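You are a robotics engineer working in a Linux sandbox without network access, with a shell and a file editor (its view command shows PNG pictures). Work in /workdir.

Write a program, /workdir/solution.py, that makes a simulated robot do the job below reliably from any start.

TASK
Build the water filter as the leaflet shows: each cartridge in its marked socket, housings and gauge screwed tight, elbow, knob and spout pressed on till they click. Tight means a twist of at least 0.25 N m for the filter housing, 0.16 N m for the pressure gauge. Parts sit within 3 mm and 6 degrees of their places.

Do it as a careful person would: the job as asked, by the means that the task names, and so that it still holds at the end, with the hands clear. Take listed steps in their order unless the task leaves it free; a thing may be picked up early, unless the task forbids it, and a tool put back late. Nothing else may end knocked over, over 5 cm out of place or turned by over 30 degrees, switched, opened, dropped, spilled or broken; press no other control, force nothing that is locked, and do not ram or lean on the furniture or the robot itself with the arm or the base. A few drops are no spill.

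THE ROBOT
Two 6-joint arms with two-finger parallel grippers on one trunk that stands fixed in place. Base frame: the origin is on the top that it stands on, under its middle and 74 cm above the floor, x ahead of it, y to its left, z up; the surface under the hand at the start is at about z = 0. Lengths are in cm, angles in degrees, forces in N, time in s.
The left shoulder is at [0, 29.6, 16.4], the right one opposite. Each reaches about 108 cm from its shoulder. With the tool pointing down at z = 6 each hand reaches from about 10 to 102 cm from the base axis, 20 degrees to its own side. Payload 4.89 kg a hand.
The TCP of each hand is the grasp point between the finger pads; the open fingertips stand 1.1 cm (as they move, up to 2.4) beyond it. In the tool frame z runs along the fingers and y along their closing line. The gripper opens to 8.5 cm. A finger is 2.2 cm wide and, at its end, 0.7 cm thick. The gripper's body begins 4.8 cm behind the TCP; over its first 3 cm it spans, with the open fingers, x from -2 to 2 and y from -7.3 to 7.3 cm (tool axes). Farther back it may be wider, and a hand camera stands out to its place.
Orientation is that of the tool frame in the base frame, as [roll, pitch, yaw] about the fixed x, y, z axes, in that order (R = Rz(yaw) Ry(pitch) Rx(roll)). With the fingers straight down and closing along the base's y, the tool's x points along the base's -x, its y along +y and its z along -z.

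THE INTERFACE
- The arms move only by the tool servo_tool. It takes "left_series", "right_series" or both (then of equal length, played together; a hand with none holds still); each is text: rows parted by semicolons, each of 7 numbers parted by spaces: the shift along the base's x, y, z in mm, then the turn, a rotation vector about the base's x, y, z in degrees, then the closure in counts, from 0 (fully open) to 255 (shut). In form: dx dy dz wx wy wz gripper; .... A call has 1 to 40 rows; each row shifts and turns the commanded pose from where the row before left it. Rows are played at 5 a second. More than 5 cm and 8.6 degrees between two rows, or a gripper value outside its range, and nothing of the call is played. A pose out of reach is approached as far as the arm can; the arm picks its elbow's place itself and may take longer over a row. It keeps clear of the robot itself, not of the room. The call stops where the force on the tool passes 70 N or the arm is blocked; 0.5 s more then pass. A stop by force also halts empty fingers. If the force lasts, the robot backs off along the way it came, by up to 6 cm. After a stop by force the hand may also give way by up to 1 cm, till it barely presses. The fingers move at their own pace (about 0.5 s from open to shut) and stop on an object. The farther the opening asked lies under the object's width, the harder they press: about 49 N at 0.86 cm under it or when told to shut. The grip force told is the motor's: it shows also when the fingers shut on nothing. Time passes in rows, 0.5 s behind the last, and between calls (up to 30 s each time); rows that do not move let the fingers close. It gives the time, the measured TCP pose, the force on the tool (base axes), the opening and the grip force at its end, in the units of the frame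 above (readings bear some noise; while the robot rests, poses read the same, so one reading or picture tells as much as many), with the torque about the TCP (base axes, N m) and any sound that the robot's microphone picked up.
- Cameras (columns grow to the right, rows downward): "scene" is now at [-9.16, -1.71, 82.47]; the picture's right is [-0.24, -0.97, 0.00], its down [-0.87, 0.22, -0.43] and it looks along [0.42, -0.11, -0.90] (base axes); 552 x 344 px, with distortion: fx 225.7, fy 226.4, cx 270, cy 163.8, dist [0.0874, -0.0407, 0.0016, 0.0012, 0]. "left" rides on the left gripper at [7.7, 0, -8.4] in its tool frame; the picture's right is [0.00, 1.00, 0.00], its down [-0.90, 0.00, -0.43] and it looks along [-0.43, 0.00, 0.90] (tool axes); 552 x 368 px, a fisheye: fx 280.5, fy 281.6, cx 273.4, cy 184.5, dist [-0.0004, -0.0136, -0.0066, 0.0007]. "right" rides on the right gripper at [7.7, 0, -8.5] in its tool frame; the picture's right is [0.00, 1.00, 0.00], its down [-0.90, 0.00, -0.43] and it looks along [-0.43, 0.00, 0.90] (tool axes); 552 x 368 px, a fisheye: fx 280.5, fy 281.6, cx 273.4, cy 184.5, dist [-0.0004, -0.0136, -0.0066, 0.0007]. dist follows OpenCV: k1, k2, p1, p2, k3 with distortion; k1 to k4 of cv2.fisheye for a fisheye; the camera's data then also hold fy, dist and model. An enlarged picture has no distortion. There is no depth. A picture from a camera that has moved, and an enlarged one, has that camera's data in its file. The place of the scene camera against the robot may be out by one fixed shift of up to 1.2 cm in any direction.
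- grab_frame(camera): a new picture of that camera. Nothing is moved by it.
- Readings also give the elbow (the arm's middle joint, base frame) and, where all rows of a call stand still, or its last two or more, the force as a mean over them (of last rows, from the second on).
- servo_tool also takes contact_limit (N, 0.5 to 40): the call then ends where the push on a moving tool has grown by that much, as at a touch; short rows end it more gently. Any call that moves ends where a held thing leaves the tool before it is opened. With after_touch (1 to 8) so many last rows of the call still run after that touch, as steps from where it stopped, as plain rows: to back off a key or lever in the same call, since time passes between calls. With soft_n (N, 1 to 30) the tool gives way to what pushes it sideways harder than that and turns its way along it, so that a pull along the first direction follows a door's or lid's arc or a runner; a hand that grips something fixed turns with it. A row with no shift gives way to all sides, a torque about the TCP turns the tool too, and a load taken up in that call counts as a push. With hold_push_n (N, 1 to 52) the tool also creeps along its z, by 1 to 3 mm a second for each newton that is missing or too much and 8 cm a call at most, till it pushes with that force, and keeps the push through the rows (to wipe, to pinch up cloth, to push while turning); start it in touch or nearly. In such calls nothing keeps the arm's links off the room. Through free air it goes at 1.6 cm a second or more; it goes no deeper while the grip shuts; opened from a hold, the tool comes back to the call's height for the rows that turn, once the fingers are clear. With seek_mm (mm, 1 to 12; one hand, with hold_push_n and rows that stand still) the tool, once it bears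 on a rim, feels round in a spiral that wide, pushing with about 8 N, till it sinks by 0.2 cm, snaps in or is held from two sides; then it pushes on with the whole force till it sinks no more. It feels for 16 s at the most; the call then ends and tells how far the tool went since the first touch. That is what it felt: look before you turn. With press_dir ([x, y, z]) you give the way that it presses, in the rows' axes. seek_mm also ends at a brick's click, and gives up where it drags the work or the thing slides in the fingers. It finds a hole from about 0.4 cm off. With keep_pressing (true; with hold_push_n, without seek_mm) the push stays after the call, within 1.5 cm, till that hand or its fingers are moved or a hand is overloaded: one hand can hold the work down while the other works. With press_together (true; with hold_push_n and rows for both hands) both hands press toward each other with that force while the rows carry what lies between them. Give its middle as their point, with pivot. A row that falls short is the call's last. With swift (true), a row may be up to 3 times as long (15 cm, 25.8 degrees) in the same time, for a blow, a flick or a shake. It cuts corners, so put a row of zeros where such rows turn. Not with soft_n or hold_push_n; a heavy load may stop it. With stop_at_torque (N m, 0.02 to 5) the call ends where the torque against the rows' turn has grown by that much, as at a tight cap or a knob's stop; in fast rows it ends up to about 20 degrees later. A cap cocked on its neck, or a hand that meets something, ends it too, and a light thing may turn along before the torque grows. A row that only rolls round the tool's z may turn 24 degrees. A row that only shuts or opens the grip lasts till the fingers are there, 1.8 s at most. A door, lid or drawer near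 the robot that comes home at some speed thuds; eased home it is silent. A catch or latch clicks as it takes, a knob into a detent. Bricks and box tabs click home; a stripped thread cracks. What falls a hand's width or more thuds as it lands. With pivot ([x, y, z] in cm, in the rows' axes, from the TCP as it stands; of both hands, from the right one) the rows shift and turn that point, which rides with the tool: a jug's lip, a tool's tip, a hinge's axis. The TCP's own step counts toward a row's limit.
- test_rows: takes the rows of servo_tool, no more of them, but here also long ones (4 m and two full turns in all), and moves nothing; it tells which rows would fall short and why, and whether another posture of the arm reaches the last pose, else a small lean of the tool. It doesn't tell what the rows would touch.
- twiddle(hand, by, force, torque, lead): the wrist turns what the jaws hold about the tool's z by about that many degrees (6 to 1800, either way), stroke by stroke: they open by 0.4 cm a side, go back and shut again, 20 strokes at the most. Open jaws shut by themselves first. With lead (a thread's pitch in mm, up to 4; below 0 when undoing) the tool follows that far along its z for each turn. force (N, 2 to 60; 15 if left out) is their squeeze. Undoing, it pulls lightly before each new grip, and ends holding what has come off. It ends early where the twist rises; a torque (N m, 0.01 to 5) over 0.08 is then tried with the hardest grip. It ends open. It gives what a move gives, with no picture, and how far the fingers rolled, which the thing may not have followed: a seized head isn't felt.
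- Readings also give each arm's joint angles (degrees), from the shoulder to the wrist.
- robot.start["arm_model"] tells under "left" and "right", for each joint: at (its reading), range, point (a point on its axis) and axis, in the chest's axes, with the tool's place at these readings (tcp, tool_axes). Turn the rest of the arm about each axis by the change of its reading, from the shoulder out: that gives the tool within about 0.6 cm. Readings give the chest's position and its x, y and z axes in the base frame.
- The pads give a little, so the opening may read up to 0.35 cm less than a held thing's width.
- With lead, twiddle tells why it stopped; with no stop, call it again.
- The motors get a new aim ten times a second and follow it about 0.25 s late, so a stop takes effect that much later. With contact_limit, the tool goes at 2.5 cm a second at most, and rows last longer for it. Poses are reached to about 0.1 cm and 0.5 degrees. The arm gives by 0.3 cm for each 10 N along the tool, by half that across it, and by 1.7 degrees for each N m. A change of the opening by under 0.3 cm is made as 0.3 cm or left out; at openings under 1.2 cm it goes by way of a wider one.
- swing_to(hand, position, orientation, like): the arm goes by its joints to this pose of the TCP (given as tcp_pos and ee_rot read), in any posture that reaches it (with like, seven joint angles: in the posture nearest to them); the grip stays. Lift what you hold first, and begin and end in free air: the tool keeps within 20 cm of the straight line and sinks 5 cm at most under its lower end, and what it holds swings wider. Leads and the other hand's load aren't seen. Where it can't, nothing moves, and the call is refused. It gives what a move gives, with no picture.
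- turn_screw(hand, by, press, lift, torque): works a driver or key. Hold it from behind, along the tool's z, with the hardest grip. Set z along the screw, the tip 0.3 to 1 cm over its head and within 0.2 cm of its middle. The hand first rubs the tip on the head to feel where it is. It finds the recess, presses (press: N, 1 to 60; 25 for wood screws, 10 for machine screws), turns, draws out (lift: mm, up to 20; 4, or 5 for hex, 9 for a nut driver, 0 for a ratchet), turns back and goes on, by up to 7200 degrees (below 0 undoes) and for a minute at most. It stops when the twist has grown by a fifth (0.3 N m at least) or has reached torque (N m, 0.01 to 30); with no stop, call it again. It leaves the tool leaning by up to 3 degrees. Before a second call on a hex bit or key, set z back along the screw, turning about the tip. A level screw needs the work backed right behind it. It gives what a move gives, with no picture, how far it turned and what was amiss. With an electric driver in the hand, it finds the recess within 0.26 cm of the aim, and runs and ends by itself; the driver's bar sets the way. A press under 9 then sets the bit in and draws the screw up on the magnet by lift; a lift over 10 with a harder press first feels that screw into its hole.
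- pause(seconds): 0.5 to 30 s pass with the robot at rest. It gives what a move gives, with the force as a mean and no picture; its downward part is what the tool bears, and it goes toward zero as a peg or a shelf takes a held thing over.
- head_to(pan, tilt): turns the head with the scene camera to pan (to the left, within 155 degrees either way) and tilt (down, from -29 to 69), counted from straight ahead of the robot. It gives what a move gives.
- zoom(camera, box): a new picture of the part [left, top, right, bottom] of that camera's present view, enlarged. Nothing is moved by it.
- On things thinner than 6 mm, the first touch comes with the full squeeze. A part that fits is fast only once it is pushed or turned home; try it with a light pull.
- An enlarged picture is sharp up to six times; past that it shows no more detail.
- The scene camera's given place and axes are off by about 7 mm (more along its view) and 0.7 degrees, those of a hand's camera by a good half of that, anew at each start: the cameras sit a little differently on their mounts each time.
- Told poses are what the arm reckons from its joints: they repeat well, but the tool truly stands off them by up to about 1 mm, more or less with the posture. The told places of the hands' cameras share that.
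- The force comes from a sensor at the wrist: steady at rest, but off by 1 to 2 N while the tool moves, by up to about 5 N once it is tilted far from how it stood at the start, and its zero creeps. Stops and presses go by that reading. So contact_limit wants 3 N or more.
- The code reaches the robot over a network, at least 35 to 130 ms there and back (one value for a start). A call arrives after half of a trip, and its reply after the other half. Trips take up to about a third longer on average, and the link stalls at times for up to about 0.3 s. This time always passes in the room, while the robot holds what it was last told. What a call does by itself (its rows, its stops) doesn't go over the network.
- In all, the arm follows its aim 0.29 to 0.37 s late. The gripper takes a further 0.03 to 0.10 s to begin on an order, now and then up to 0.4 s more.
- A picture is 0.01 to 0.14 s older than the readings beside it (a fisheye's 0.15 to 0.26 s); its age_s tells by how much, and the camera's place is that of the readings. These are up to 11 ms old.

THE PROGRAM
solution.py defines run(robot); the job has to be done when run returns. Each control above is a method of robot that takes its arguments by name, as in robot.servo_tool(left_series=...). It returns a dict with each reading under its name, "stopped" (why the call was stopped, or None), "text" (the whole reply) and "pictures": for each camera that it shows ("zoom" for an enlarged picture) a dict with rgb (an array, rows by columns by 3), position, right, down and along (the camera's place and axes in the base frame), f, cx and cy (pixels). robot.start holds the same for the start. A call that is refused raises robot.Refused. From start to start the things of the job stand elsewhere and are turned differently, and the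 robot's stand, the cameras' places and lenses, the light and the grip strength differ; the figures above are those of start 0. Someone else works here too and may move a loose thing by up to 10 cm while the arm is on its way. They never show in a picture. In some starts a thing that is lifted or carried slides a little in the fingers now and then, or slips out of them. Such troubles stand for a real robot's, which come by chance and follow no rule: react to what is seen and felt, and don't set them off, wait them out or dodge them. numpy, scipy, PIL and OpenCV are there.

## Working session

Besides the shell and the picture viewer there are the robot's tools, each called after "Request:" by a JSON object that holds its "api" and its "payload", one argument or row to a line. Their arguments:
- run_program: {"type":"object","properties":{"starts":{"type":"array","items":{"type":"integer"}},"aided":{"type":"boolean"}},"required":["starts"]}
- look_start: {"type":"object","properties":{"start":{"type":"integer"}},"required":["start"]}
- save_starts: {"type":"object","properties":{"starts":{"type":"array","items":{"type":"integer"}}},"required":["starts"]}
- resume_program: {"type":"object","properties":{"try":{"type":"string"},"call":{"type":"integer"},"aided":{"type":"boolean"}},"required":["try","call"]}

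Start 0 reads:
time: 0.0
left_tcp_pos: [55.96, 3.19, 30.74]
left_ee_rot: [-179.9, 0.0, 180.0]
left_force: [0.0, 0.0, 0.0]
left_ft_torque: [0.0, 0.0, 0.0]
left_finger_gap: 8.53
left_grasp_force: 0.1
left_joint angles: [25.6, 17.3, 0.0, 75.7, 93.0, 90.0, 25.6]
left_elbow: [17.1, 35.89, 57.0]
right_tcp_pos: [32.37, -75.96, 24.9]
right_ee_rot: [-179.9, 0.0, -180.0]
right_force: [0.0, 0.0, 0.0]
right_ft_torque: [0.0, 0.0, 0.0]
right_finger_gap: 8.53
right_grasp_force: 0.0
right_joint angles: [-70.4, -9.9, 0.0, 113.4, 103.6, 90.0, -70.4]
right_elbow: [4.2, -34.9, 58.29]
chest position: [-0.01, -0.0, 16.41]
chest axes: [[1.0, 0.0004, 0.0], [-0.0004, 1.0, 0.0], [0.0, 0.0, 1.0]]
head pan, tilt: [-14.0, 64.2]
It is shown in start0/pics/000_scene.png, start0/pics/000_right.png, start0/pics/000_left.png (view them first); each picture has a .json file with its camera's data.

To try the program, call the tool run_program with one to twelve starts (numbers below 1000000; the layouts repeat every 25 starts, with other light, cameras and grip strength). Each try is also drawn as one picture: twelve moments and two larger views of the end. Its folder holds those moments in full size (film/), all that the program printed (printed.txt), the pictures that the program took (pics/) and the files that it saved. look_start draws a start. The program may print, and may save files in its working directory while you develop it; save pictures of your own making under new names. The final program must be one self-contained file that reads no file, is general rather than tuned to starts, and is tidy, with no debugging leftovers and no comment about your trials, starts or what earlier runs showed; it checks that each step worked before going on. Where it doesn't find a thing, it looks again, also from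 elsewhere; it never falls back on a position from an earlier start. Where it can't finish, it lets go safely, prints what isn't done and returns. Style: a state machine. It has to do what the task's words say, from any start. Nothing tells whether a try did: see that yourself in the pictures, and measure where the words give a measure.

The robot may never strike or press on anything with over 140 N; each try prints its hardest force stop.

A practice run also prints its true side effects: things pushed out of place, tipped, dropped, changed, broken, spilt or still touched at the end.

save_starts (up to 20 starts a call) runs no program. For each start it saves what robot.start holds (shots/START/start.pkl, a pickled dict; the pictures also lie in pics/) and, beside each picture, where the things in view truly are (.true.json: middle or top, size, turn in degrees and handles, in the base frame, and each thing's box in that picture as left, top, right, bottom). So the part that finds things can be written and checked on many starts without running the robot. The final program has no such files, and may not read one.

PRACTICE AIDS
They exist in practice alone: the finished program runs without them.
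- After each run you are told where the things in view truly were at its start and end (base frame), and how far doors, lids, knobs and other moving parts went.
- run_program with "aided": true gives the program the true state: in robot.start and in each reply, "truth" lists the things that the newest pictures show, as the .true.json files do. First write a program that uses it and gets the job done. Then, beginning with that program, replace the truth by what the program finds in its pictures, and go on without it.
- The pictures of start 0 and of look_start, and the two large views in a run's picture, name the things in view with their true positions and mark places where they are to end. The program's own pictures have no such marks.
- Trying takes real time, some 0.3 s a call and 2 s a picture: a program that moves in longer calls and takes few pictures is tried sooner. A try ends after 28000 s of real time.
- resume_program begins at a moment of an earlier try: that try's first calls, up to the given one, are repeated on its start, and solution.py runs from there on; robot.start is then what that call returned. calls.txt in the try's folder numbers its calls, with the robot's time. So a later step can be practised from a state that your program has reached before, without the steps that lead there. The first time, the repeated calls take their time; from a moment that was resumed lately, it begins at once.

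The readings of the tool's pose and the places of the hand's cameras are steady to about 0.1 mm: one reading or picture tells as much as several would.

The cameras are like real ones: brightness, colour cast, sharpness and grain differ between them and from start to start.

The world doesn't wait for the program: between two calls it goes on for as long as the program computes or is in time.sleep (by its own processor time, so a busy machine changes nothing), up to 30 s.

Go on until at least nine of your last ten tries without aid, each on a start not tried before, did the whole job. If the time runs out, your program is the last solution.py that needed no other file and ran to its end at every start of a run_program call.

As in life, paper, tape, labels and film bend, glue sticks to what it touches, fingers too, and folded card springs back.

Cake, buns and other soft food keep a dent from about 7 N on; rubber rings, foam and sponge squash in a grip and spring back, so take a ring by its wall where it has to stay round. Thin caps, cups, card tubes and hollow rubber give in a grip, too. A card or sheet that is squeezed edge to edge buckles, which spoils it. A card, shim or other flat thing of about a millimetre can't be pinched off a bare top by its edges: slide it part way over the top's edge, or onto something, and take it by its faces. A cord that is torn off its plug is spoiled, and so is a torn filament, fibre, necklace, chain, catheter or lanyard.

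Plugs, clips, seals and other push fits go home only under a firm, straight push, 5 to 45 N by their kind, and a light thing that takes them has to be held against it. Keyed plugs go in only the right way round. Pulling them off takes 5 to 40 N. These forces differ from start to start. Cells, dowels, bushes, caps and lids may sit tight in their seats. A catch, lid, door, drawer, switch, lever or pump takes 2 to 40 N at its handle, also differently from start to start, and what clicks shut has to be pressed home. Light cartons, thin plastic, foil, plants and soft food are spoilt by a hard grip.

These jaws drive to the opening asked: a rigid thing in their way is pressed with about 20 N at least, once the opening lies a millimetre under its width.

```bash
cd /workdir; ls -laR . | head -50; cat start0/pics/*.json; nproc; free -g; python3 -c "import cv2, scipy, numpy; print(cv2.__version__, scipy.__version__, numpy.__version__)"; pip list 2>/dev/null
```

```text
.:
total 16
drwxr-xr-x  4 agent agent 4096 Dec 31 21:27 .
drwxr-xr-x 22 root  root  4096 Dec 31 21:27 ..
drwxr-xr-x  2 agent agent 4096 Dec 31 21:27 pics
drwxr-xr-x  3 agent agent 4096 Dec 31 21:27 start0

./pics:
total 8
drwxr-xr-x 2 agent agent 4096 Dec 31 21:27 .
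drwxr-xr-x 4 agent agent 4096 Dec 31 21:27 ..

./start0:
total 12
drwxr-xr-x 3 agent agent 4096 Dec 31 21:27 .
drwxr-xr-x 4 agent agent 4096 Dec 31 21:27 ..
drwxr-xr-x 2 agent agent 4096 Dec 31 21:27 pics

./start0/pics:
total 900
drwxr-xr-x 2 agent agent   4096 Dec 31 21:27 .
drwxr-xr-x 3 agent agent   4096 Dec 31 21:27 ..
-rw-r--r-- 1 agent agent    271 Jan  1  1970 000_left.json
-rw-r--r-- 1 agent agent 277200 Jan  1  1970 000_left.png
-rw-r--r-- 1 agent agent    271 Jan  1  1970 000_right.json
-rw-r--r-- 1 agent agent 296277 Jan  1  1970 000_right.png
-rw-r--r-- 1 agent agent    272 Jan  1  1970 000_scene.json
-rw-r--r-- 1 agent agent 322320 Jan  1  1970 000_scene.png
{"position": [48.22, 3.14, 39.21], "right": [-0.0008, 1.0, -0.0013], "down": [0.9022, 0.0013, 0.4315], "along": [0.4315, -0.0008, -0.9022], "f": 280.5, "cx": 273.4, "cy": 184.5, "fy": 281.6, "dist": [-0.0004, -0.0136, -0.0066, 0.0007], "model": "fisheye", "age_s": 0.198}{"position": [24.7, -76.0, 33.41], "right": [-0.0009, 1.0, -0.0015], "down": [0.9023, 0.0015, 0.4311], "along": [0.4311, -0.0009, -0.9023], "f": 280.5, "cx": 273.4, "cy": 184.5, "fy": 281.6, "dist": [-0.0004, -0.0136, -0.0066, 0.0007], "model": "fisheye", "age_s": 0.231}{"position": [-9.16, -1.71, 82.47], "right": [-0.2418, -0.9703, 0.0], "down": [-0.8737, 0.2177, -0.435], "along": [0.422, -0.1052, -0.9005], "f": 225.7, "cx": 270.0, "cy": 163.8, "fy": 226.4, "dist": [0.0874, -0.0407, 0.0016, 0.0012, 0], "model": "radial", "age_s": 0.091}2
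               total        used        free      shared  buff/cache   available
Mem:               3           0           3           0           0           3
Swap:              0           0           0
4.12.0 1.16.1 2.3.5
```

View /workdir/start0/pics/000_scene.png

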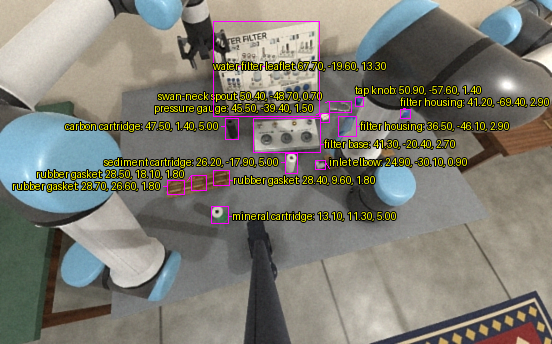

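View /workdir/start0/pics/000_right.png

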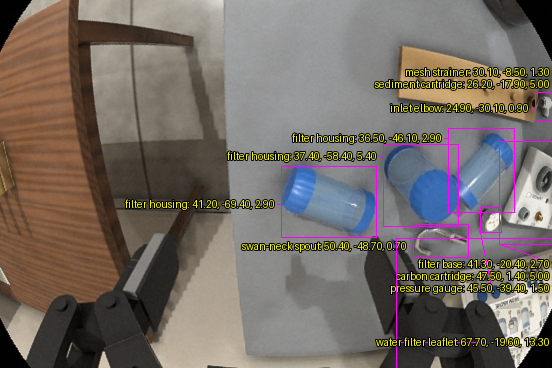

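View /workdir/start0/pics/000_left.png

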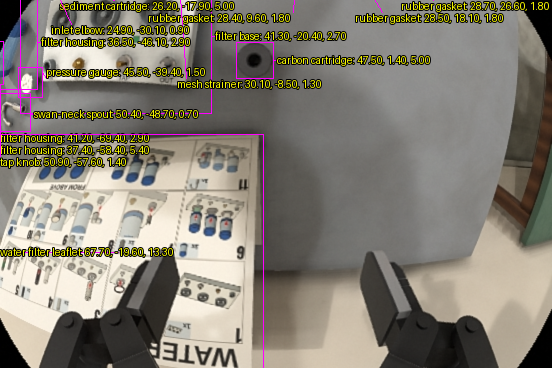

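Request:
{"api": "save_starts", "payload": {
  "starts": [0,1,2,3,4,5,6,7,8,9,10,11,12,13,14,15,16,17,18,19]
}}

```text
shots/0: start.pkl, pics/000_scene.true.json, pics/000_right.true.json, pics/000_left.true.json
shots/1: start.pkl, pics/000_scene.true.json, pics/000_right.true.json, pics/000_left.true.json
shots/2: start.pkl, pics/000_scene.true.json, pics/000_right.true.json, pics/000_left.true.json
shots/3: start.pkl, pics/000_scene.true.json, pics/000_right.true.json, pics/000_left.true.json
shots/4: start.pkl, pics/000_scene.true.json, pics/000_right.true.json, pics/000_left.true.json
shots/5: start.pkl, pics/000_scene.true.json, pics/000_right.true.json, pics/000_left.true.json
shots/6: start.pkl, pics/000_scene.true.json, pics/000_right.true.json, pics/000_left.true.json
shots/7: start.pkl, pics/000_scene.true.json, pics/000_right.true.json, pics/000_left.true.json
shots/8: start.pkl, pics/000_scene.true.json, pics/000_right.true.json, pics/000_left.true.json
shots/9: start.pkl, pics/000_scene.true.json, pics/000_right.true.json, pics/000_left.true.json
shots/10: start.pkl, pics/000_scene.true.json, pics/000_right.true.json, pics/000_left.true.json
shots/11: start.pkl, pics/000_scene.true.json, pics/000_right.true.json, pics/000_left.true.json
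shots/12: start.pkl, pics/000_scene.true.json, pics/000_right.true.json, pics/000_left.true.json
shots/13: start.pkl, pics/000_scene.true.json, pics/000_right.true.json, pics/000_left.true.json
shots/14: start.pkl, pics/000_scene.true.json, pics/000_right.true.json, pics/000_left.true.json
shots/15: start.pkl, pics/000_scene.true.json, pics/000_right.true.json, pics/000_left.true.json
shots/16: start.pkl, pics/000_scene.true.json, pics/000_right.true.json, pics/000_left.true.json
shots/17: start.pkl, pics/000_scene.true.json, pics/000_right.true.json, pics/000_left.true.json
shots/18: start.pkl, pics/000_scene.true.json, pics/000_right.true.json, pics/000_left.true.json
shots/19: start.pkl, pics/000_scene.true.json, pics/000_right.true.json, pics/000_left.true.json
```

Request:
{"api": "look_start", "payload": {
  "start": 1
}}

```text
time: 0.0
left_tcp_pos: [65.33, 28.24, 27.21]
left_ee_rot: [180.0, 0.0, -179.9]
left_force: [0.0, 0.0, 0.0]
left_ft_torque: [0.0, 0.0, 0.0]
left_finger_gap: 8.5
left_grasp_force: 0.0
left_joint angles: [0.4, 14.6, 0.0, 84.4, 99.0, 90.0, 0.4]
left_elbow: [16.69, 41.19, 57.5]
right_tcp_pos: [38.26, 6.8, 29.9]
right_ee_rot: [179.9, 0.0, -180.0]
right_force: [0.0, 0.0, 0.0]
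right_ft_torque: [0.0, 0.0, 0.0]
right_finger_gap: 8.5
right_grasp_force: 0.1
right_joint angles: [43.3, 10.7, 0.0, 85.2, 96.0, 89.9, 43.3]
right_elbow: [11.31, -36.1, 58.19]
chest position: [0.01, 0.01, 16.4]
chest axes: [[1.0, 0.0004, 0.0], [-0.0004, 1.0, 0.0], [0.0, 0.0, 1.0]]
head pan, tilt: [6.6, 64.6]
pictures: runs/002_start1/pics/000_scene.png, runs/002_start1/pics/000_right.png, runs/002_start1/pics/000_left.png
```

Request:
{"api": "save_starts", "payload": {
  "starts": [20,21,22,23,24]
}}

```text
shots/20: start.pkl, pics/000_scene.true.json, pics/000_right.true.json, pics/000_left.true.json
shots/21: start.pkl, pics/000_scene.true.json, pics/000_right.true.json, pics/000_left.true.json
shots/22: start.pkl, pics/000_scene.true.json, pics/000_right.true.json, pics/000_left.true.json
shots/23: start.pkl, pics/000_scene.true.json, pics/000_right.true.json, pics/000_left.true.json
shots/24: start.pkl, pics/000_scene.true.json, pics/000_right.true.json, pics/000_left.true.json
```

```bash
cd /workdir; ls -R shots/0; cat shots/0/pics/000_scene.true.json; echo; cat shots/0/pics/000_right.true.json; python3 -c "
import pickle
d=pickle.load(open('shots/0/start.pkl','rb'))
for k,v in d.items():
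    if k=='pictures':
        for c,p in v.items():
            print(c,{a:(b.shape if a=='rgb' else b) for a,b in p.items()})
    else: print(k,v)
"
```

```text
shots/0:
pics
start.pkl

shots/0/pics:
000_left.json
000_left.png
000_left.true.json
000_right.json
000_right.png
000_right.true.json
000_scene.json
000_scene.png
000_scene.true.json
{"time_s": 0.0, "things": [{"name": "filter base", "centre": [41.3, -20.4, 2.7], "size": [27.0, 14.0, 5.3], "yaw": 81.0, "tilt": 0, "foot_top_z": [0.0, 5.3], "box": [253, 118, 320, 152]}, {"name": "rubber gasket", "centre": [28.7, 26.6, 1.8], "size": [5.9, 5.9, 0.5], "yaw": -91.0, "tilt": 0, "foot_top_z": [1.5, 2.0], "box": [167, 180, 184, 194]}, {"name": "sediment cartridge", "centre": [26.2, -17.9, 5.0], "size": [3.6, 3.6, 10.0], "yaw": -105.0, "tilt": 0, "foot_top_z": [0.0, 10.0], "box": [285, 153, 297, 173]}, {"name": "rubber gasket", "centre": [28.5, 18.1, 1.8], "size": [5.9, 5.9, 0.5], "yaw": -91.0, "tilt": 0, "foot_top_z": [1.5, 2.0], "box": [191, 175, 206, 190]}, {"name": "carbon cartridge", "centre": [47.5, 1.4, 5.0], "size": [3.6, 3.6, 10.0], "yaw": 156.0, "tilt": 0, "foot_top_z": [0.0, 10.0], "box": [225, 118, 238, 139]}, {"name": "rubber gasket", "centre": [28.4, 9.6, 1.8], "size": [5.9, 5.9, 0.5], "yaw": -91.0, "tilt": 0, "foot_top_z": [1.5, 2.0], "box": [213, 170, 229, 185]}, {"name": "mineral cartridge", "centre": [13.1, 11.3, 5.0], "size": [3.6, 3.6, 10.0], "yaw": -91.0, "tilt": 0, "foot_top_z": [0.0, 10.0], "box": [211, 206, 228, 223]}, {"name": "mesh strainer", "centre": [30.1, -8.5, 1.3], "size": [1.2, 1.2, 2.6], "yaw": -175.0, "tilt": 0, "foot_top_z": [0.0, 2.6]}, {"name": "filter housing", "centre": [41.2, -69.4, 2.9], "size": [5.9, 5.9, 10.7], "yaw": -111.0, "tilt": 90, "foot_top_z": [-0.1, 5.9], "box": [400,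 109, 410, 118]}, {"name": "filter housing", "centre": [36.5, -46.1, 2.9], "size": [5.9, 5.9, 10.7], "yaw": 141.0, "tilt": 90, "foot_top_z": [-0.1, 5.9], "box": [338, 116, 356, 136]}, {"name": "filter housing", "centre": [37.4, -58.4, 5.4], "size": [5.9, 5.9, 10.7], "yaw": -84.0, "tilt": 0, "foot_top_z": [0.0, 10.7]}, {"name": "inlet elbow", "centre": [24.9, -30.1, 0.9], "size": [3.6, 2.0, 3.0], "yaw": -172.0, "tilt": 90, "foot_top_z": [-0.3, 2.1], "box": [315, 160, 325, 169]}, {"name": "pressure gauge", "centre": [45.5, -39.4, 1.5], "size": [3.8, 3.8, 3.0], "yaw": 65.0, "tilt": 0, "foot_top_z": [0.0, 3.0], "box": [320, 113, 329, 122]}, {"name": "tap knob", "centre": [50.9, -57.6, 1.4], "size": [2.8, 2.8, 2.8], "yaw": 79.0, "tilt": 0, "foot_top_z": [0.0, 2.8], "box": [355, 97, 363, 106]}, {"name": "swan-neck spout", "centre": [50.4, -48.7, 0.7], "size": [5.9, 1.8, 9.9], "yaw": -18.0, "tilt": 94, "foot_top_z": [-0.6, 2.0], "box": [329, 101, 351, 112]}, {"name": "water filter leaflet", "centre": [67.7, -19.6, 13.3], "size": [42.0, 19.3, 26.5], "yaw": -89.0, "tilt": 0, "foot_top_z": [0.0, 26.5], "box": [213, 21, 319, 116]}]}
{"time_s": 0.0, "things": [{"name": "filter base", "centre": [41.3, -20.4, 2.7], "size": [27.0, 14.0, 5.3], "yaw": 81.0, "tilt": 0, "foot_top_z": [0.0, 5.3], "box": [499, 141, 579, 244]}, {"name": "rubber gasket", "centre": [28.7, 26.6, 1.8], "size": [5.9, 5.9, 0.5], "yaw": -91.0, "tilt": 0, "foot_top_z": [1.5, 2.0]}, {"name": "sediment cartridge", "centre": [26.2, -17.9, 5.0], "size": [3.6, 3.6, 10.0], "yaw": -105.0, "tilt": 0, "foot_top_z": [0.0, 10.0], "box": [561, 112, 578, 139]}, {"name": "rubber gasket", "centre": [28.5, 18.1, 1.8], "size": [5.9, 5.9, 0.5], "yaw": -91.0, "tilt": 0, "foot_top_z": [1.5, 2.0]}, {"name": "carbon cartridge", "centre":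 [47.5, 1.4, 5.0], "size": [3.6, 3.6, 10.0], "yaw": 156.0, "tilt": 0, "foot_top_z": [0.0, 10.0], "box": [568, 205, 580, 230]}, {"name": "rubber gasket", "centre": [28.4, 9.6, 1.8], "size": [5.9, 5.9, 0.5], "yaw": -91.0, "tilt": 0, "foot_top_z": [1.5, 2.0]}, {"name": "mineral cartridge", "centre": [13.1, 11.3, 5.0], "size": [3.6, 3.6, 10.0], "yaw": -91.0, "tilt": 0, "foot_top_z": [0.0, 10.0]}, {"name": "mesh strainer", "centre": [30.1, -8.5, 1.3], "size": [1.2, 1.2, 2.6], "yaw": -175.0, "tilt": 0, "foot_top_z": [0.0, 2.6], "box": [577, 143, 579, 149]}, {"name": "filter housing", "centre": [41.2, -69.4, 2.9], "size": [5.9, 5.9, 10.7], "yaw": -111.0, "tilt": 90, "foot_top_z": [-0.1, 5.9], "box": [281, 166, 376, 237]}, {"name": "filter housing", "centre": [36.5, -46.1, 2.9], "size": [5.9, 5.9, 10.7], "yaw": 141.0, "tilt": 90, "foot_top_z": [-0.1, 5.9], "box": [448, 128, 514, 212]}, {"name": "filter housing", "centre": [37.4, -58.4, 5.4], "size": [5.9, 5.9, 10.7], "yaw": -84.0, "tilt": 0, "foot_top_z": [0.0, 10.7], "box": [383, 144, 458, 226]}, {"name": "inlet elbow", "centre": [24.9, -30.1, 0.9], "size": [3.6, 2.0, 3.0], "yaw": -172.0, "tilt": 90, "foot_top_z": [-0.3, 2.1], "box": [535, 92, 555, 121]}, {"name": "pressure gauge", "centre": [45.5, -39.4, 1.5], "size": [3.8, 3.8, 3.0], "yaw": 65.0, "tilt": 0, "foot_top_z": [0.0, 3.0], "box": [480, 207, 501, 232]}, {"name": "tap knob", "centre": [50.9, -57.6, 1.4], "size": [2.8, 2.8, 2.8], "yaw": 79.0, "tilt": 0, "foot_top_z": [0.0, 2.8]}, {"name": "swan-neck spout", "centre": [50.4, -48.7, 0.7], "size": [5.9, 1.8, 9.9], "yaw": -18.0, "tilt": 94, "foot_top_z": [-0.6, 2.0], "box": [413, 224, 468, 257]}, {"name": "water filter leaflet", "centre": [67.7, -19.6, 13.3], "size": [42.0, 19.3, 26.5], "yaw": -89.0, "tilt": 0, "foot_top_z":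 [0.0, 26.5], "box": [396, 238, 577, 445]}]}stopped None
text time: 0.0
left_tcp_pos: [55.96, 3.19, 30.74]
left_ee_rot: [-179.9, 0.0, 180.0]
left_force: [0.0, 0.0, 0.0]
left_ft_torque: [0.0, 0.0, 0.0]
left_finger_gap: 8.53
left_grasp_force: 0.1
left_joint angles: [25.6, 17.3, 0.0, 75.7, 93.0, 90.0, 25.6]
left_elbow: [17.1, 35.89, 57.0]
right_tcp_pos: [32.37, -75.96, 24.9]
right_ee_rot: [-179.9, 0.0, -180.0]
right_force: [0.0, 0.0, 0.0]
right_ft_torque: [0.0, 0.0, 0.0]
right_finger_gap: 8.53
right_grasp_force: 0.0
right_joint angles: [-70.4, -9.9, 0.0, 113.4, 103.6, 90.0, -70.4]
right_elbow: [4.2, -34.9, 58.29]
chest position: [-0.01, -0.0, 16.41]
chest axes: [[1.0, 0.0004, 0.0], [-0.0004, 1.0, 0.0], [0.0, 0.0, 1.0]]
head pan, tilt: [-14.0, 64.2]
time 0.0
left_tcp_pos [55.96, 3.19, 30.74]
left_ee_rot [-179.9, 0.0, 180.0]
left_force [0.0, 0.0, 0.0]
left_ft_torque [0.0, 0.0, 0.0]
left_finger_gap 8.53
left_grasp_force 0.1
left_joint angles [25.6, 17.3, 0.0, 75.7, 93.0, 90.0, 25.6]
left_elbow [17.1, 35.89, 57.0]
right_tcp_pos [32.37, -75.96, 24.9]
right_ee_rot [-179.9, 0.0, -180.0]
right_force [0.0, 0.0, 0.0]
right_ft_torque [0.0, 0.0, 0.0]
right_finger_gap 8.53
right_grasp_force 0.0
right_joint angles [-70.4, -9.9, 0.0, 113.4, 103.6, 90.0, -70.4]
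right_elbow [4.2, -34.9, 58.29]
chest position [-0.01, -0.0, 16.41]
chest axes [[1.0, 0.0004, 0.0], [-0.0004, 1.0, 0.0], [0.0, 0.0, 1.0]]
head pan, tilt [-14.0, 64.2]
scene {'position': array([-9.16, -1.71, 82.47]), 'right': array([-0.2418, -0.9703,  0.    ]), 'down': array([-0.8737,  0.2177, -0.435 ]), 'along': array([ 0.422 , -0.1052, -0.9005]), 'f': 225.7, 'cx': 270.0, 'cy': 163.8, 'fy': 226.4, 'dist': array([ 0.0874, -0.0407,  0.0016,  0.0012,  0.    ]), 'model': 'radial', 'age_s': 0.091, 'rgb': (344, 552, 3)}
right {'position': array([ 24.7 , -76.  ,  33.41]), 'right': array([-9.0e-04,  1.0e+00, -1.5e-03]), 'down': array([0.9023, 0.0015, 0.4311]), 'along': array([ 4.311e-01, -9.000e-04, -9.023e-01]), 'f': 280.5, 'cx': 273.4, 'cy': 184.5, 'fy': 281.6, 'dist': array([-0.0004, -0.0136, -0.0066,  0.0007]), 'model': 'fisheye', 'age_s': 0.231, 'rgb': (368, 552, 3)}
left {'position': array([48.22,  3.14, 39.21]), 'right': array([-8.0e-04,  1.0e+00, -1.3e-03]), 'down': array([0.9022, 0.0013, 0.4315]), 'along': array([ 4.315e-01, -8.000e-04, -9.022e-01]), 'f': 280.5, 'cx': 273.4, 'cy': 184.5, 'fy': 281.6, 'dist': array([-0.0004, -0.0136, -0.0066,  0.0007]), 'model': 'fisheye', 'age_s': 0.198, 'rgb': (368, 552, 3)}
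arm_model {'left': {'at': [25.61, 17.32, 0.0, 75.65, 93.04, 89.97, 25.61], 'range': [[-170.0, 170.0], [-95.0, 112.0], [0.0, 0.0], [2.0, 164.0], [-66.0, 273.0], [-170.0, 170.0], [-175.0, 175.0]], 'point': [[6.0, 42.0, 0.0], [0.04, 29.56, 0.0], [0.04, 29.56, 0.0], [17.11, 35.9, 40.58], [52.41, 18.98, 38.54], [46.92, 7.53, 38.54], [55.95, 3.19, 28.55]], 'axis': [[0.0, 0.0, -1.0], [0.4322, 0.9018, 0.0], [0.0, 0.0, 0.0], [0.4322, 0.9018, 0.0], [-0.4322, -0.9018, 0.0], [0.9018, -0.4322, 0.0011], [-0.0008, 0.0009, 1.0]], 'slides': [False, False, False, False, False, False, False], 'tcp': [55.96, 3.18, 14.35], 'tool_axes': [[-1.0, 0.0, -0.0008], [0.0, 1.0, -0.0009], [0.0008, -0.0009, -1.0]]}, 'right': {'at': [-70.37, -9.85, 0.0, 113.36, 103.57, 89.99, -70.38], 'range': [[-170.0, 170.0], [-95.0, 112.0], [0.0, 0.0], [2.0, 164.0], [-66.0, 273.0], [-170.0, 170.0], [-175.0, 175.0]], 'point': [[6.0, -42.0, 0.0], [19.0, -37.36, 0.0], [19.0, -37.36, 0.0], [4.22, -34.91, 41.88], [17.02, -70.82, 32.72], [28.98, -66.55, 32.72], [32.35, -75.98, 22.73]], 'axis': [[0.0, 0.0, 1.0], [0.9419, 0.3359, 0.0], [0.0, 0.0, 0.0], [0.9419, 0.3359, 0.0], [-0.9419, -0.3359, 0.0], [-0.3359, 0.9419, -0.0011], [0.0006, -0.001, -1.0]], 'slides': [False, False, False, False, False, False, False], 'tcp': [32.35, -75.99, 8.53], 'tool_axes': [[-1.0, -0.0002, -0.0006], [-0.0002, 1.0, -0.001], [0.0006, -0.001, -1.0]]}}
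```

View /workdir/runs/002_start1/pics/000_scene.png

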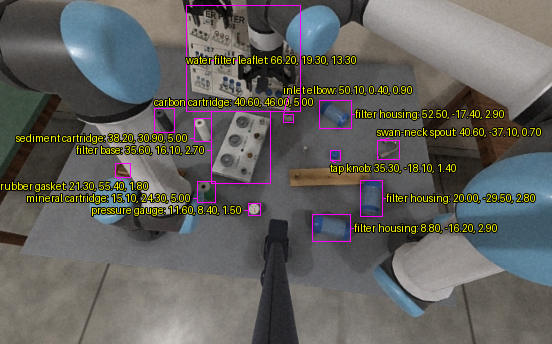

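```bash
cd /workdir; cat > tab.py <<'E'
import json,pickle
for s in range(25):
    th={}
    for c in ['scene','left','right']:
        for t in json.load(open(f'shots/{s}/pics/000_{c}.true.json'))['things']:
            th[(t['name'],tuple(t['centre']))]=t
    d=pickle.load(open(f'shots/{s}/start.pkl','rb'))
    print('==',s,d['left_tcp_pos'],d['right_tcp_pos'],d['head pan, tilt'],d['chest position'])
    for k in sorted(th):
        t=th[k]
        print('  ',t['name'],t['centre'],t['size'],t['yaw'],t['tilt'],t['foot_top_z'],{a:b for a,b in t.items() if a not in('name','centre','size','yaw','tilt','foot_top_z','box')} or '')
E
python3 tab.py | head -120
python3 - <<'E'
import cv2,numpy as np
for k in range(3):
    ims=[cv2.imread(f'/workdir/shots/{s}/pics/000_scene.png') for s in range(9*k,min(25,9*k+9))]
    while len(ims)<9: ims.append(ims[0]*0)
    m=np.vstack([np.hstack(ims[i*3:i*3+3]) for i in range(3)])
    cv2.imwrite(f'/tmp/m{k}.png',m)
E
```

```text
== 0 [55.96, 3.19, 30.74] [32.37, -75.96, 24.9] [-14.0, 64.2] [-0.01, -0.0, 16.41]
   carbon cartridge [47.5, 1.4, 5.0] [3.6, 3.6, 10.0] 156.0 0 [0.0, 10.0] 
   filter base [41.3, -20.4, 2.7] [27.0, 14.0, 5.3] 81.0 0 [0.0, 5.3] 
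   filter housing [36.5, -46.1, 2.9] [5.9, 5.9, 10.7] 141.0 90 [-0.1, 5.9] 
   filter housing [37.4, -58.4, 5.4] [5.9, 5.9, 10.7] -84.0 0 [0.0, 10.7] 
   filter housing [41.2, -69.4, 2.9] [5.9, 5.9, 10.7] -111.0 90 [-0.1, 5.9] 
   inlet elbow [24.9, -30.1, 0.9] [3.6, 2.0, 3.0] -172.0 90 [-0.3, 2.1] 
   mesh strainer [30.1, -8.5, 1.3] [1.2, 1.2, 2.6] -175.0 0 [0.0, 2.6] 
   mineral cartridge [13.1, 11.3, 5.0] [3.6, 3.6, 10.0] -91.0 0 [0.0, 10.0] 
   pressure gauge [45.5, -39.4, 1.5] [3.8, 3.8, 3.0] 65.0 0 [0.0, 3.0] 
   rubber gasket [28.4, 9.6, 1.8] [5.9, 5.9, 0.5] -91.0 0 [1.5, 2.0] 
   rubber gasket [28.5, 18.1, 1.8] [5.9, 5.9, 0.5] -91.0 0 [1.5, 2.0] 
   rubber gasket [28.7, 26.6, 1.8] [5.9, 5.9, 0.5] -91.0 0 [1.5, 2.0] 
   sediment cartridge [26.2, -17.9, 5.0] [3.6, 3.6, 10.0] -105.0 0 [0.0, 10.0] 
   swan-neck spout [50.4, -48.7, 0.7] [5.9, 1.8, 9.9] -18.0 94 [-0.6, 2.0] 
   tap knob [50.9, -57.6, 1.4] [2.8, 2.8, 2.8] 79.0 0 [0.0, 2.8] 
   water filter leaflet [67.7, -19.6, 13.3] [42.0, 19.3, 26.5] -89.0 0 [0.0, 26.5] 
== 1 [65.33, 28.24, 27.21] [38.26, 6.8, 29.9] [6.6, 64.6] [0.01, 0.01, 16.4]
   carbon cartridge [40.6, 46.0, 5.0] [3.6, 3.6, 10.0] 14.0 0 [0.0, 10.0] 
   filter base [35.6, 16.1, 2.7] [27.0, 14.0, 5.3] -10.0 0 [0.0, 5.3] 
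   filter housing [8.8, -16.2, 2.9] [5.9, 5.9, 10.7] 84.0 90 [-0.1, 5.9] 
   filter housing [20.0, -29.5, 2.8] [5.9, 5.9, 10.7] -98.0 90 [-0.9, 6.6] 
   filter housing [52.5, -17.4, 2.9] [5.9, 5.9, 10.7] 53.0 90 [-0.1, 5.9] 
   inlet elbow [50.1, 0.4, 0.9] [3.6, 2.0, 3.0] -151.0 90 [-0.3, 2.1] 
   mesh strainer [36.5, -7.2, 1.3] [1.2, 1.2, 2.6] 128.0 0 [0.0, 2.6] 
   mineral cartridge [15.1, 24.3, 5.0] [3.6, 3.6, 10.0] 125.0 0 [0.0, 10.0] 
   pressure gauge [11.6, 8.4, 1.5] [3.8, 3.8, 3.0] -2.0 0 [0.0, 3.0] 
   rubber gasket [20.3, 38.5, 1.8] [5.9, 5.9, 0.5] -93.0 0 [1.5, 2.0] 
   rubber gasket [20.8, 46.9, 1.8] [5.9, 5.9, 0.5] -93.0 0 [1.5, 2.0] 
   rubber gasket [21.3, 55.4, 1.8] [5.9, 5.9, 0.5] -93.0 0 [1.5, 2.0] 
   sediment cartridge [38.2, 30.9, 5.0] [3.6, 3.6, 10.0] 165.0 0 [0.0, 10.0] 
   swan-neck spout [40.6, -37.1, 0.7] [5.9, 1.8, 9.9] 31.0 94 [-0.6, 2.0] 
   tap knob [35.3, -18.1, 1.4] [2.8, 2.8, 2.8] -128.0 0 [0.0, 2.8] 
   water filter leaflet [66.2, 19.3, 13.3] [42.0, 19.3, 26.5] -98.0 0 [0.0, 26.5] 
== 2 [61.77, 48.46, 27.17] [42.98, -59.64, 37.13] [0.1, 68.1] [-0.01, -0.0, 16.39]
   carbon cartridge [-0.5, 31.9, 5.0] [3.6, 3.6, 10.0] -18.0 0 [0.0, 10.0] 
   filter base [26.1, 1.3, 2.7] [27.0, 14.0, 5.3] 5.0 0 [0.0, 5.3] 
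   filter housing [32.3, -23.1, 2.9] [5.9, 5.9, 10.7] 164.0 90 [-0.1, 5.9] 
   filter housing [38.5, -49.8, 2.9] [5.9, 5.9, 10.7] 8.0 90 [-0.1, 5.9] 
   filter housing [47.0, -31.0, 2.9] [5.9, 5.9, 10.7] -88.0 90 [-0.1, 5.9] 
   inlet elbow [45.1, -1.8, 0.9] [3.6, 2.0, 3.0] -140.0 90 [-0.3, 2.1] 
   mesh strainer [27.3, -44.0, 1.3] [1.2, 1.2, 2.6] 137.0 0 [0.0, 2.6] 
   mineral cartridge [46.4, 32.6, 5.0] [3.6, 3.6, 10.0] -152.0 0 [0.0, 10.0] 
   pressure gauge [14.1, -27.7, 1.5] [3.8, 3.8, 3.0] -118.0 0 [0.0, 3.0] 
   rubber gasket [23.8, 31.3, 1.8] [5.9, 5.9, 0.5] -65.0 0 [1.5, 2.0] 
   rubber gasket [27.4, 23.6, 1.8] [5.9, 5.9, 0.5] -65.0 0 [1.5, 2.0] 
   rubber gasket [31.0, 15.8, 1.8] [5.9, 5.9, 0.5] -65.0 0 [1.5, 2.0] 
   sediment cartridge [17.6, 47.0, 5.0] [3.6, 3.6, 10.0] 127.0 0 [0.0, 10.0] 
   swan-neck spout [2.1, -27.9, 0.7] [5.9, 1.8, 9.9] 12.0 94 [-0.6, 2.0] 
   tap knob [9.6, -11.7, 1.4] [2.8, 2.8, 2.8] -63.0 0 [0.0, 2.8] 
== 3 [51.47, 22.35, 33.44] [52.85, -18.68, 32.24] [5.3, 66.1] [0.0, 0.01, 16.4]
   carbon cartridge [24.2, 12.1, 5.0] [3.6, 3.6, 10.0] 86.0 0 [0.0, 10.0] 
   filter base [22.7, -1.9, 2.7] [27.0, 14.0, 5.3] 168.0 0 [0.0, 5.3] 
   filter housing [31.0, -36.3, 2.9] [5.9, 5.9, 10.7] -80.0 90 [-0.1, 5.9] 
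   filter housing [44.3, -6.6, 2.9] [5.9, 5.9, 10.7] -87.0 90 [-0.1, 5.9] 
   filter housing [45.6, -27.3, 2.9] [5.9, 5.9, 10.7] -10.0 90 [-0.5, 6.4] 
   inlet elbow [19.4, -30.6, 1.9] [3.6, 2.0, 3.0] 140.0 90 [0.7, 3.1] 
   mesh strainer [25.5, -15.4, 1.3] [1.2, 1.2, 2.6] -84.0 0 [0.0, 2.6] 
   mineral cartridge [39.9, 17.3, 5.0] [3.6, 3.6, 10.0] 32.0 0 [0.0, 10.0] 
   pressure gauge [11.7, -16.7, 1.5] [3.8, 3.8, 3.0] -97.0 0 [0.0, 3.0] 
   rubber gasket [19.8, 21.2, 1.8] [5.9, 5.9, 0.5] -97.0 0 [1.5, 2.0] 
   rubber gasket [20.9, 29.6, 1.8] [5.9, 5.9, 0.5] -97.0 0 [1.5, 2.0] 
   rubber gasket [22.0, 38.0, 1.8] [5.9, 5.9, 0.5] -97.0 0 [1.5, 2.0] 
   sediment cartridge [34.2, 39.2, 5.0] [3.6, 3.6, 10.0] 122.0 0 [0.0, 10.0] 
   swan-neck spout [39.7, -19.4, 0.7] [5.9, 1.8, 9.9] -130.0 94 [-0.6, 2.0] 
   tap knob [30.3, -21.4, 1.4] [2.8, 2.8, 2.8] 63.0 0 [0.0, 2.8] 
   water filter leaflet [63.1, -5.5, 13.3] [42.0, 19.3, 26.5] -80.0 0 [0.0, 26.5] 
== 4 [54.89, 11.8, 28.64] [59.01, -38.85, 26.74] [-0.9, 65.2] [0.0, -0.0, 16.4]
   carbon cartridge [33.5, 11.9, 5.0] [3.6, 3.6, 10.0] 47.0 0 [0.0, 10.0] 
   filter base [35.8, -6.8, 2.7] [27.0, 14.0, 5.3] -90.0 0 [0.0, 5.3] 
   filter housing [37.4, -31.4, 2.9] [5.9, 5.9, 10.7] -179.0 90 [-0.1, 5.9] 
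   filter housing [45.3, -40.5, 2.9] [5.9, 5.9, 10.7] -177.0 90 [-0.1, 5.9] 
   filter housing [50.8, -7.3, 2.9] [5.9, 5.9, 10.7] 84.0 90 [-0.1, 5.9] 
   inlet elbow [26.9, -44.9, 1.9] [3.6, 2.0, 3.0] -97.0 90 [0.7, 3.1] 
   mesh strainer [17.2, -26.1, 1.3] [1.2, 1.2, 2.6] -111.0 0 [0.0, 2.6] 
   mineral cartridge [23.1, -1.1, 5.0] [3.6, 3.6, 10.0] 93.0 0 [0.0, 10.0] 
   pressure gauge [19.8, -16.3, 1.5] [3.8, 3.8, 3.0] 132.0 0 [0.0, 3.0] 
   rubber gasket [18.2, 11.0, 1.8] [5.9, 5.9, 0.5] -93.0 0 [1.5, 2.0] 
   rubber gasket [18.6, 19.5, 1.8] [5.9, 5.9, 0.5] -93.0 0 [1.5, 2.0] 
   rubber gasket [19.1, 28.0, 1.8] [5.9, 5.9, 0.5] -93.0 0 [1.5, 2.0] 
   sediment cartridge [51.8, 7.9, 5.0] [3.6, 3.6, 10.0] -26.0 0 [0.0, 10.0] 
   swan-neck spout [8.8, -21.9, 0.7] [5.9, 1.8, 9.9] -65.0 94 [-0.6, 2.0] 
   tap knob [30.8, -24.1, 1.4] [2.8, 2.8, 2.8] 5.0 0 [0.0, 2.8] 
   water filter leaflet [67.8, -5.6, 13.3] [42.0, 19.3, 26.5] -88.0 0 [0.0, 26.5] 
== 5 [50.39, 37.29, 33.38] [60.76, -17.95, 30.54] [6.6, 65.6] [0.01, -0.0, 16.39]
   carbon cartridge [34.3, 55.5, 5.0] [3.6, 3.6, 10.0] 104.0 0 [0.0, 10.0] 
   filter base [43.5, 11.7, 2.7] [27.0, 14.0, 5.3] 83.0 0 [0.0, 5.3] 
   filter housing [12.5, -25.2, 2.9] [5.9, 5.9, 10.7] 43.0 90 [-0.1, 5.9] 
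   filter housing [16.2, -10.3, 2.9] [5.9, 5.9, 10.7] -90.0 90 [-0.1, 5.9] 
   filter housing [31.8, -51.1, 2.9] [5.9, 5.9, 10.7] -16.0 90 [-0.1, 5.9] 
   inlet elbow [47.0, -34.3, 0.9] [3.6, 2.0, 3.0] -55.0 90 [-0.3, 2.1] 
   mesh strainer [51.7, -13.7, 1.3] [1.2, 1.2, 2.6] 38.0 0 [0.0, 2.6] 
   mineral cartridge [23.4, 7.0, 5.0] [3.6, 3.6, 10.0] -30.0 0 [0.0, 10.0] 
   pressure gauge [30.5, -2.4, 1.5] [3.8, 3.8, 3.0] -178.0 0 [0.0, 3.0] 
   rubber gasket [26.2, 41.8, 1.8] [5.9, 5.9, 0.5] -82.0 0 [1.5, 2.0] 
   rubber gasket [27.4, 33.4, 1.8] [5.9, 5.9, 0.5] -82.0 0 [1.5, 2.0] 
   rubber gasket [28.7, 25.0, 1.8] [5.9, 5.9, 0.5] -82.0 0 [1.5, 2.0] 
   sediment cartridge [19.4, 13.9, 5.0] [3.6, 3.6, 10.0] -21.0 0 [0.0, 10.0] 
   swan-neck spout [35.2, -33.8, 0.7] [5.9, 1.8, 9.9] 129.0 94 [-0.6, 2.0] 
   tap knob [40.9, -23.7, 1.4] [2.8, 2.8, 2.8] -5.0 0 [0.0, 2.8] 
   water filter leaflet [67.7, 1.1, 13.3] [42.0, 19.3, 26.5] -101.0 0 [0.0, 26.5] 
== 6 [59.85, 32.85, 30.43] [62.76, -19.58, 28.84] [-8.4, 58.3] [0.0, -0.0, 16.39]
   carbon cartridge [38.2, 36.3, 5.0] [3.6, 3.6, 10.0] 140.0 0 [0.0, 10.0] 
   filter base [34.8, 3.1, 2.7] [27.0, 14.0, 5.3] -134.0 0 [0.0, 5.3] 
   filter housing [36.2, -47.2, 2.9] [5.9, 5.9, 10.7] -161.0 90 [-0.1, 5.9] 
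   filter housing [44.5, -31.9, 2.9] [5.9, 5.9, 10.7] 178.0 90 [-0.1, 5.9] 
   filter housing [46.4, -21.3, 2.9] [5.9, 5.9, 10.7] -91.0 90 [-0.1, 5.9] 
   inlet elbow [17.5, -32.8, 0.9] [3.6, 2.0, 3.0] 140.0 90 [-0.3, 2.1] 
   mineral cartridge [57.3, 44.7, 5.0] [3.6, 3.6, 10.0] 115.0 0 [0.0, 10.0] 
   pressure gauge [15.6, -1.8, 1.5] [3.8, 3.8, 3.0] -128.0 0 [0.0, 3.0] 
   rubber gasket [23.8, 24.6, 1.8] [5.9, 5.9, 0.5] -95.0 0 [1.5, 2.0] 
   rubber gasket [24.6, 33.1, 1.8] [5.9, 5.9, 0.5] -95.0 0 [1.5, 2.0] 
   rubber gasket [25.3, 41.6, 1.8] [5.9, 5.9, 0.5] -95.0 0 [1.5, 2.0] 
   sediment cartridge [36.4, 47.6, 5.0] [3.6, 3.6, 10.0] 115.0 0 [0.0, 10.0] 
   swan-neck spout [31.0, -25.9, 1.2] [5.9, 1.8, 9.9] -51.0 85 [-0.3, 2.7] 
   water filter leaflet [62.9, 6.7, 13.3] [42.0, 19.3, 26.5] -87.0 0 [0.0, 26.5] 
== 7 [65.03, 31.13, 29.38] [52.56, -19.51, 30.02] [-10.7, 63.3] [-0.0, -0.0, 16.41]
   carbon cartridge [28.8, 26.8, 5.0] [3.6, 3.6, 10.0] 152.0 0 [0.0, 10.0] 
   filter base [34.1, 7.8, 2.7] [27.0, 14.0, 5.3] 98.0 0 [0.0, 5.3] 
   filter housing [18.2, -6.4, 2.9] [5.9, 5.9, 10.7] -91.0 90 [-0.1, 5.9] Traceback (most recent call last):
  File "/workdir/tab.py", line 11, in <module>
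    print('  ',t['name'],t['centre'],t['size'],t['yaw'],t['tilt'],t['foot_top_z'],{a:b for a,b in t.items() if a not in('name','centre','size','yaw','tilt','foot_top_z','box')} or '')
    ~~~~~^^^^^^^^^^^^^^^^^^^^^^^^^^^^^^^^^^^^^^^^^^^^^^^^^^^^^^^^^^^^^^^^^^^^^^^^^^^^^^^^^^^^^^^^^^^^^^^^^^^^^^^^^^^^^^^^^^^^^^^^^^^^^^^^^^^^^^^^^^^^^^^^^^^^^^^^^^^^^^^^^^^^^^^^^^^^^^
BrokenPipeError: [Errno 32] Broken pipe
```

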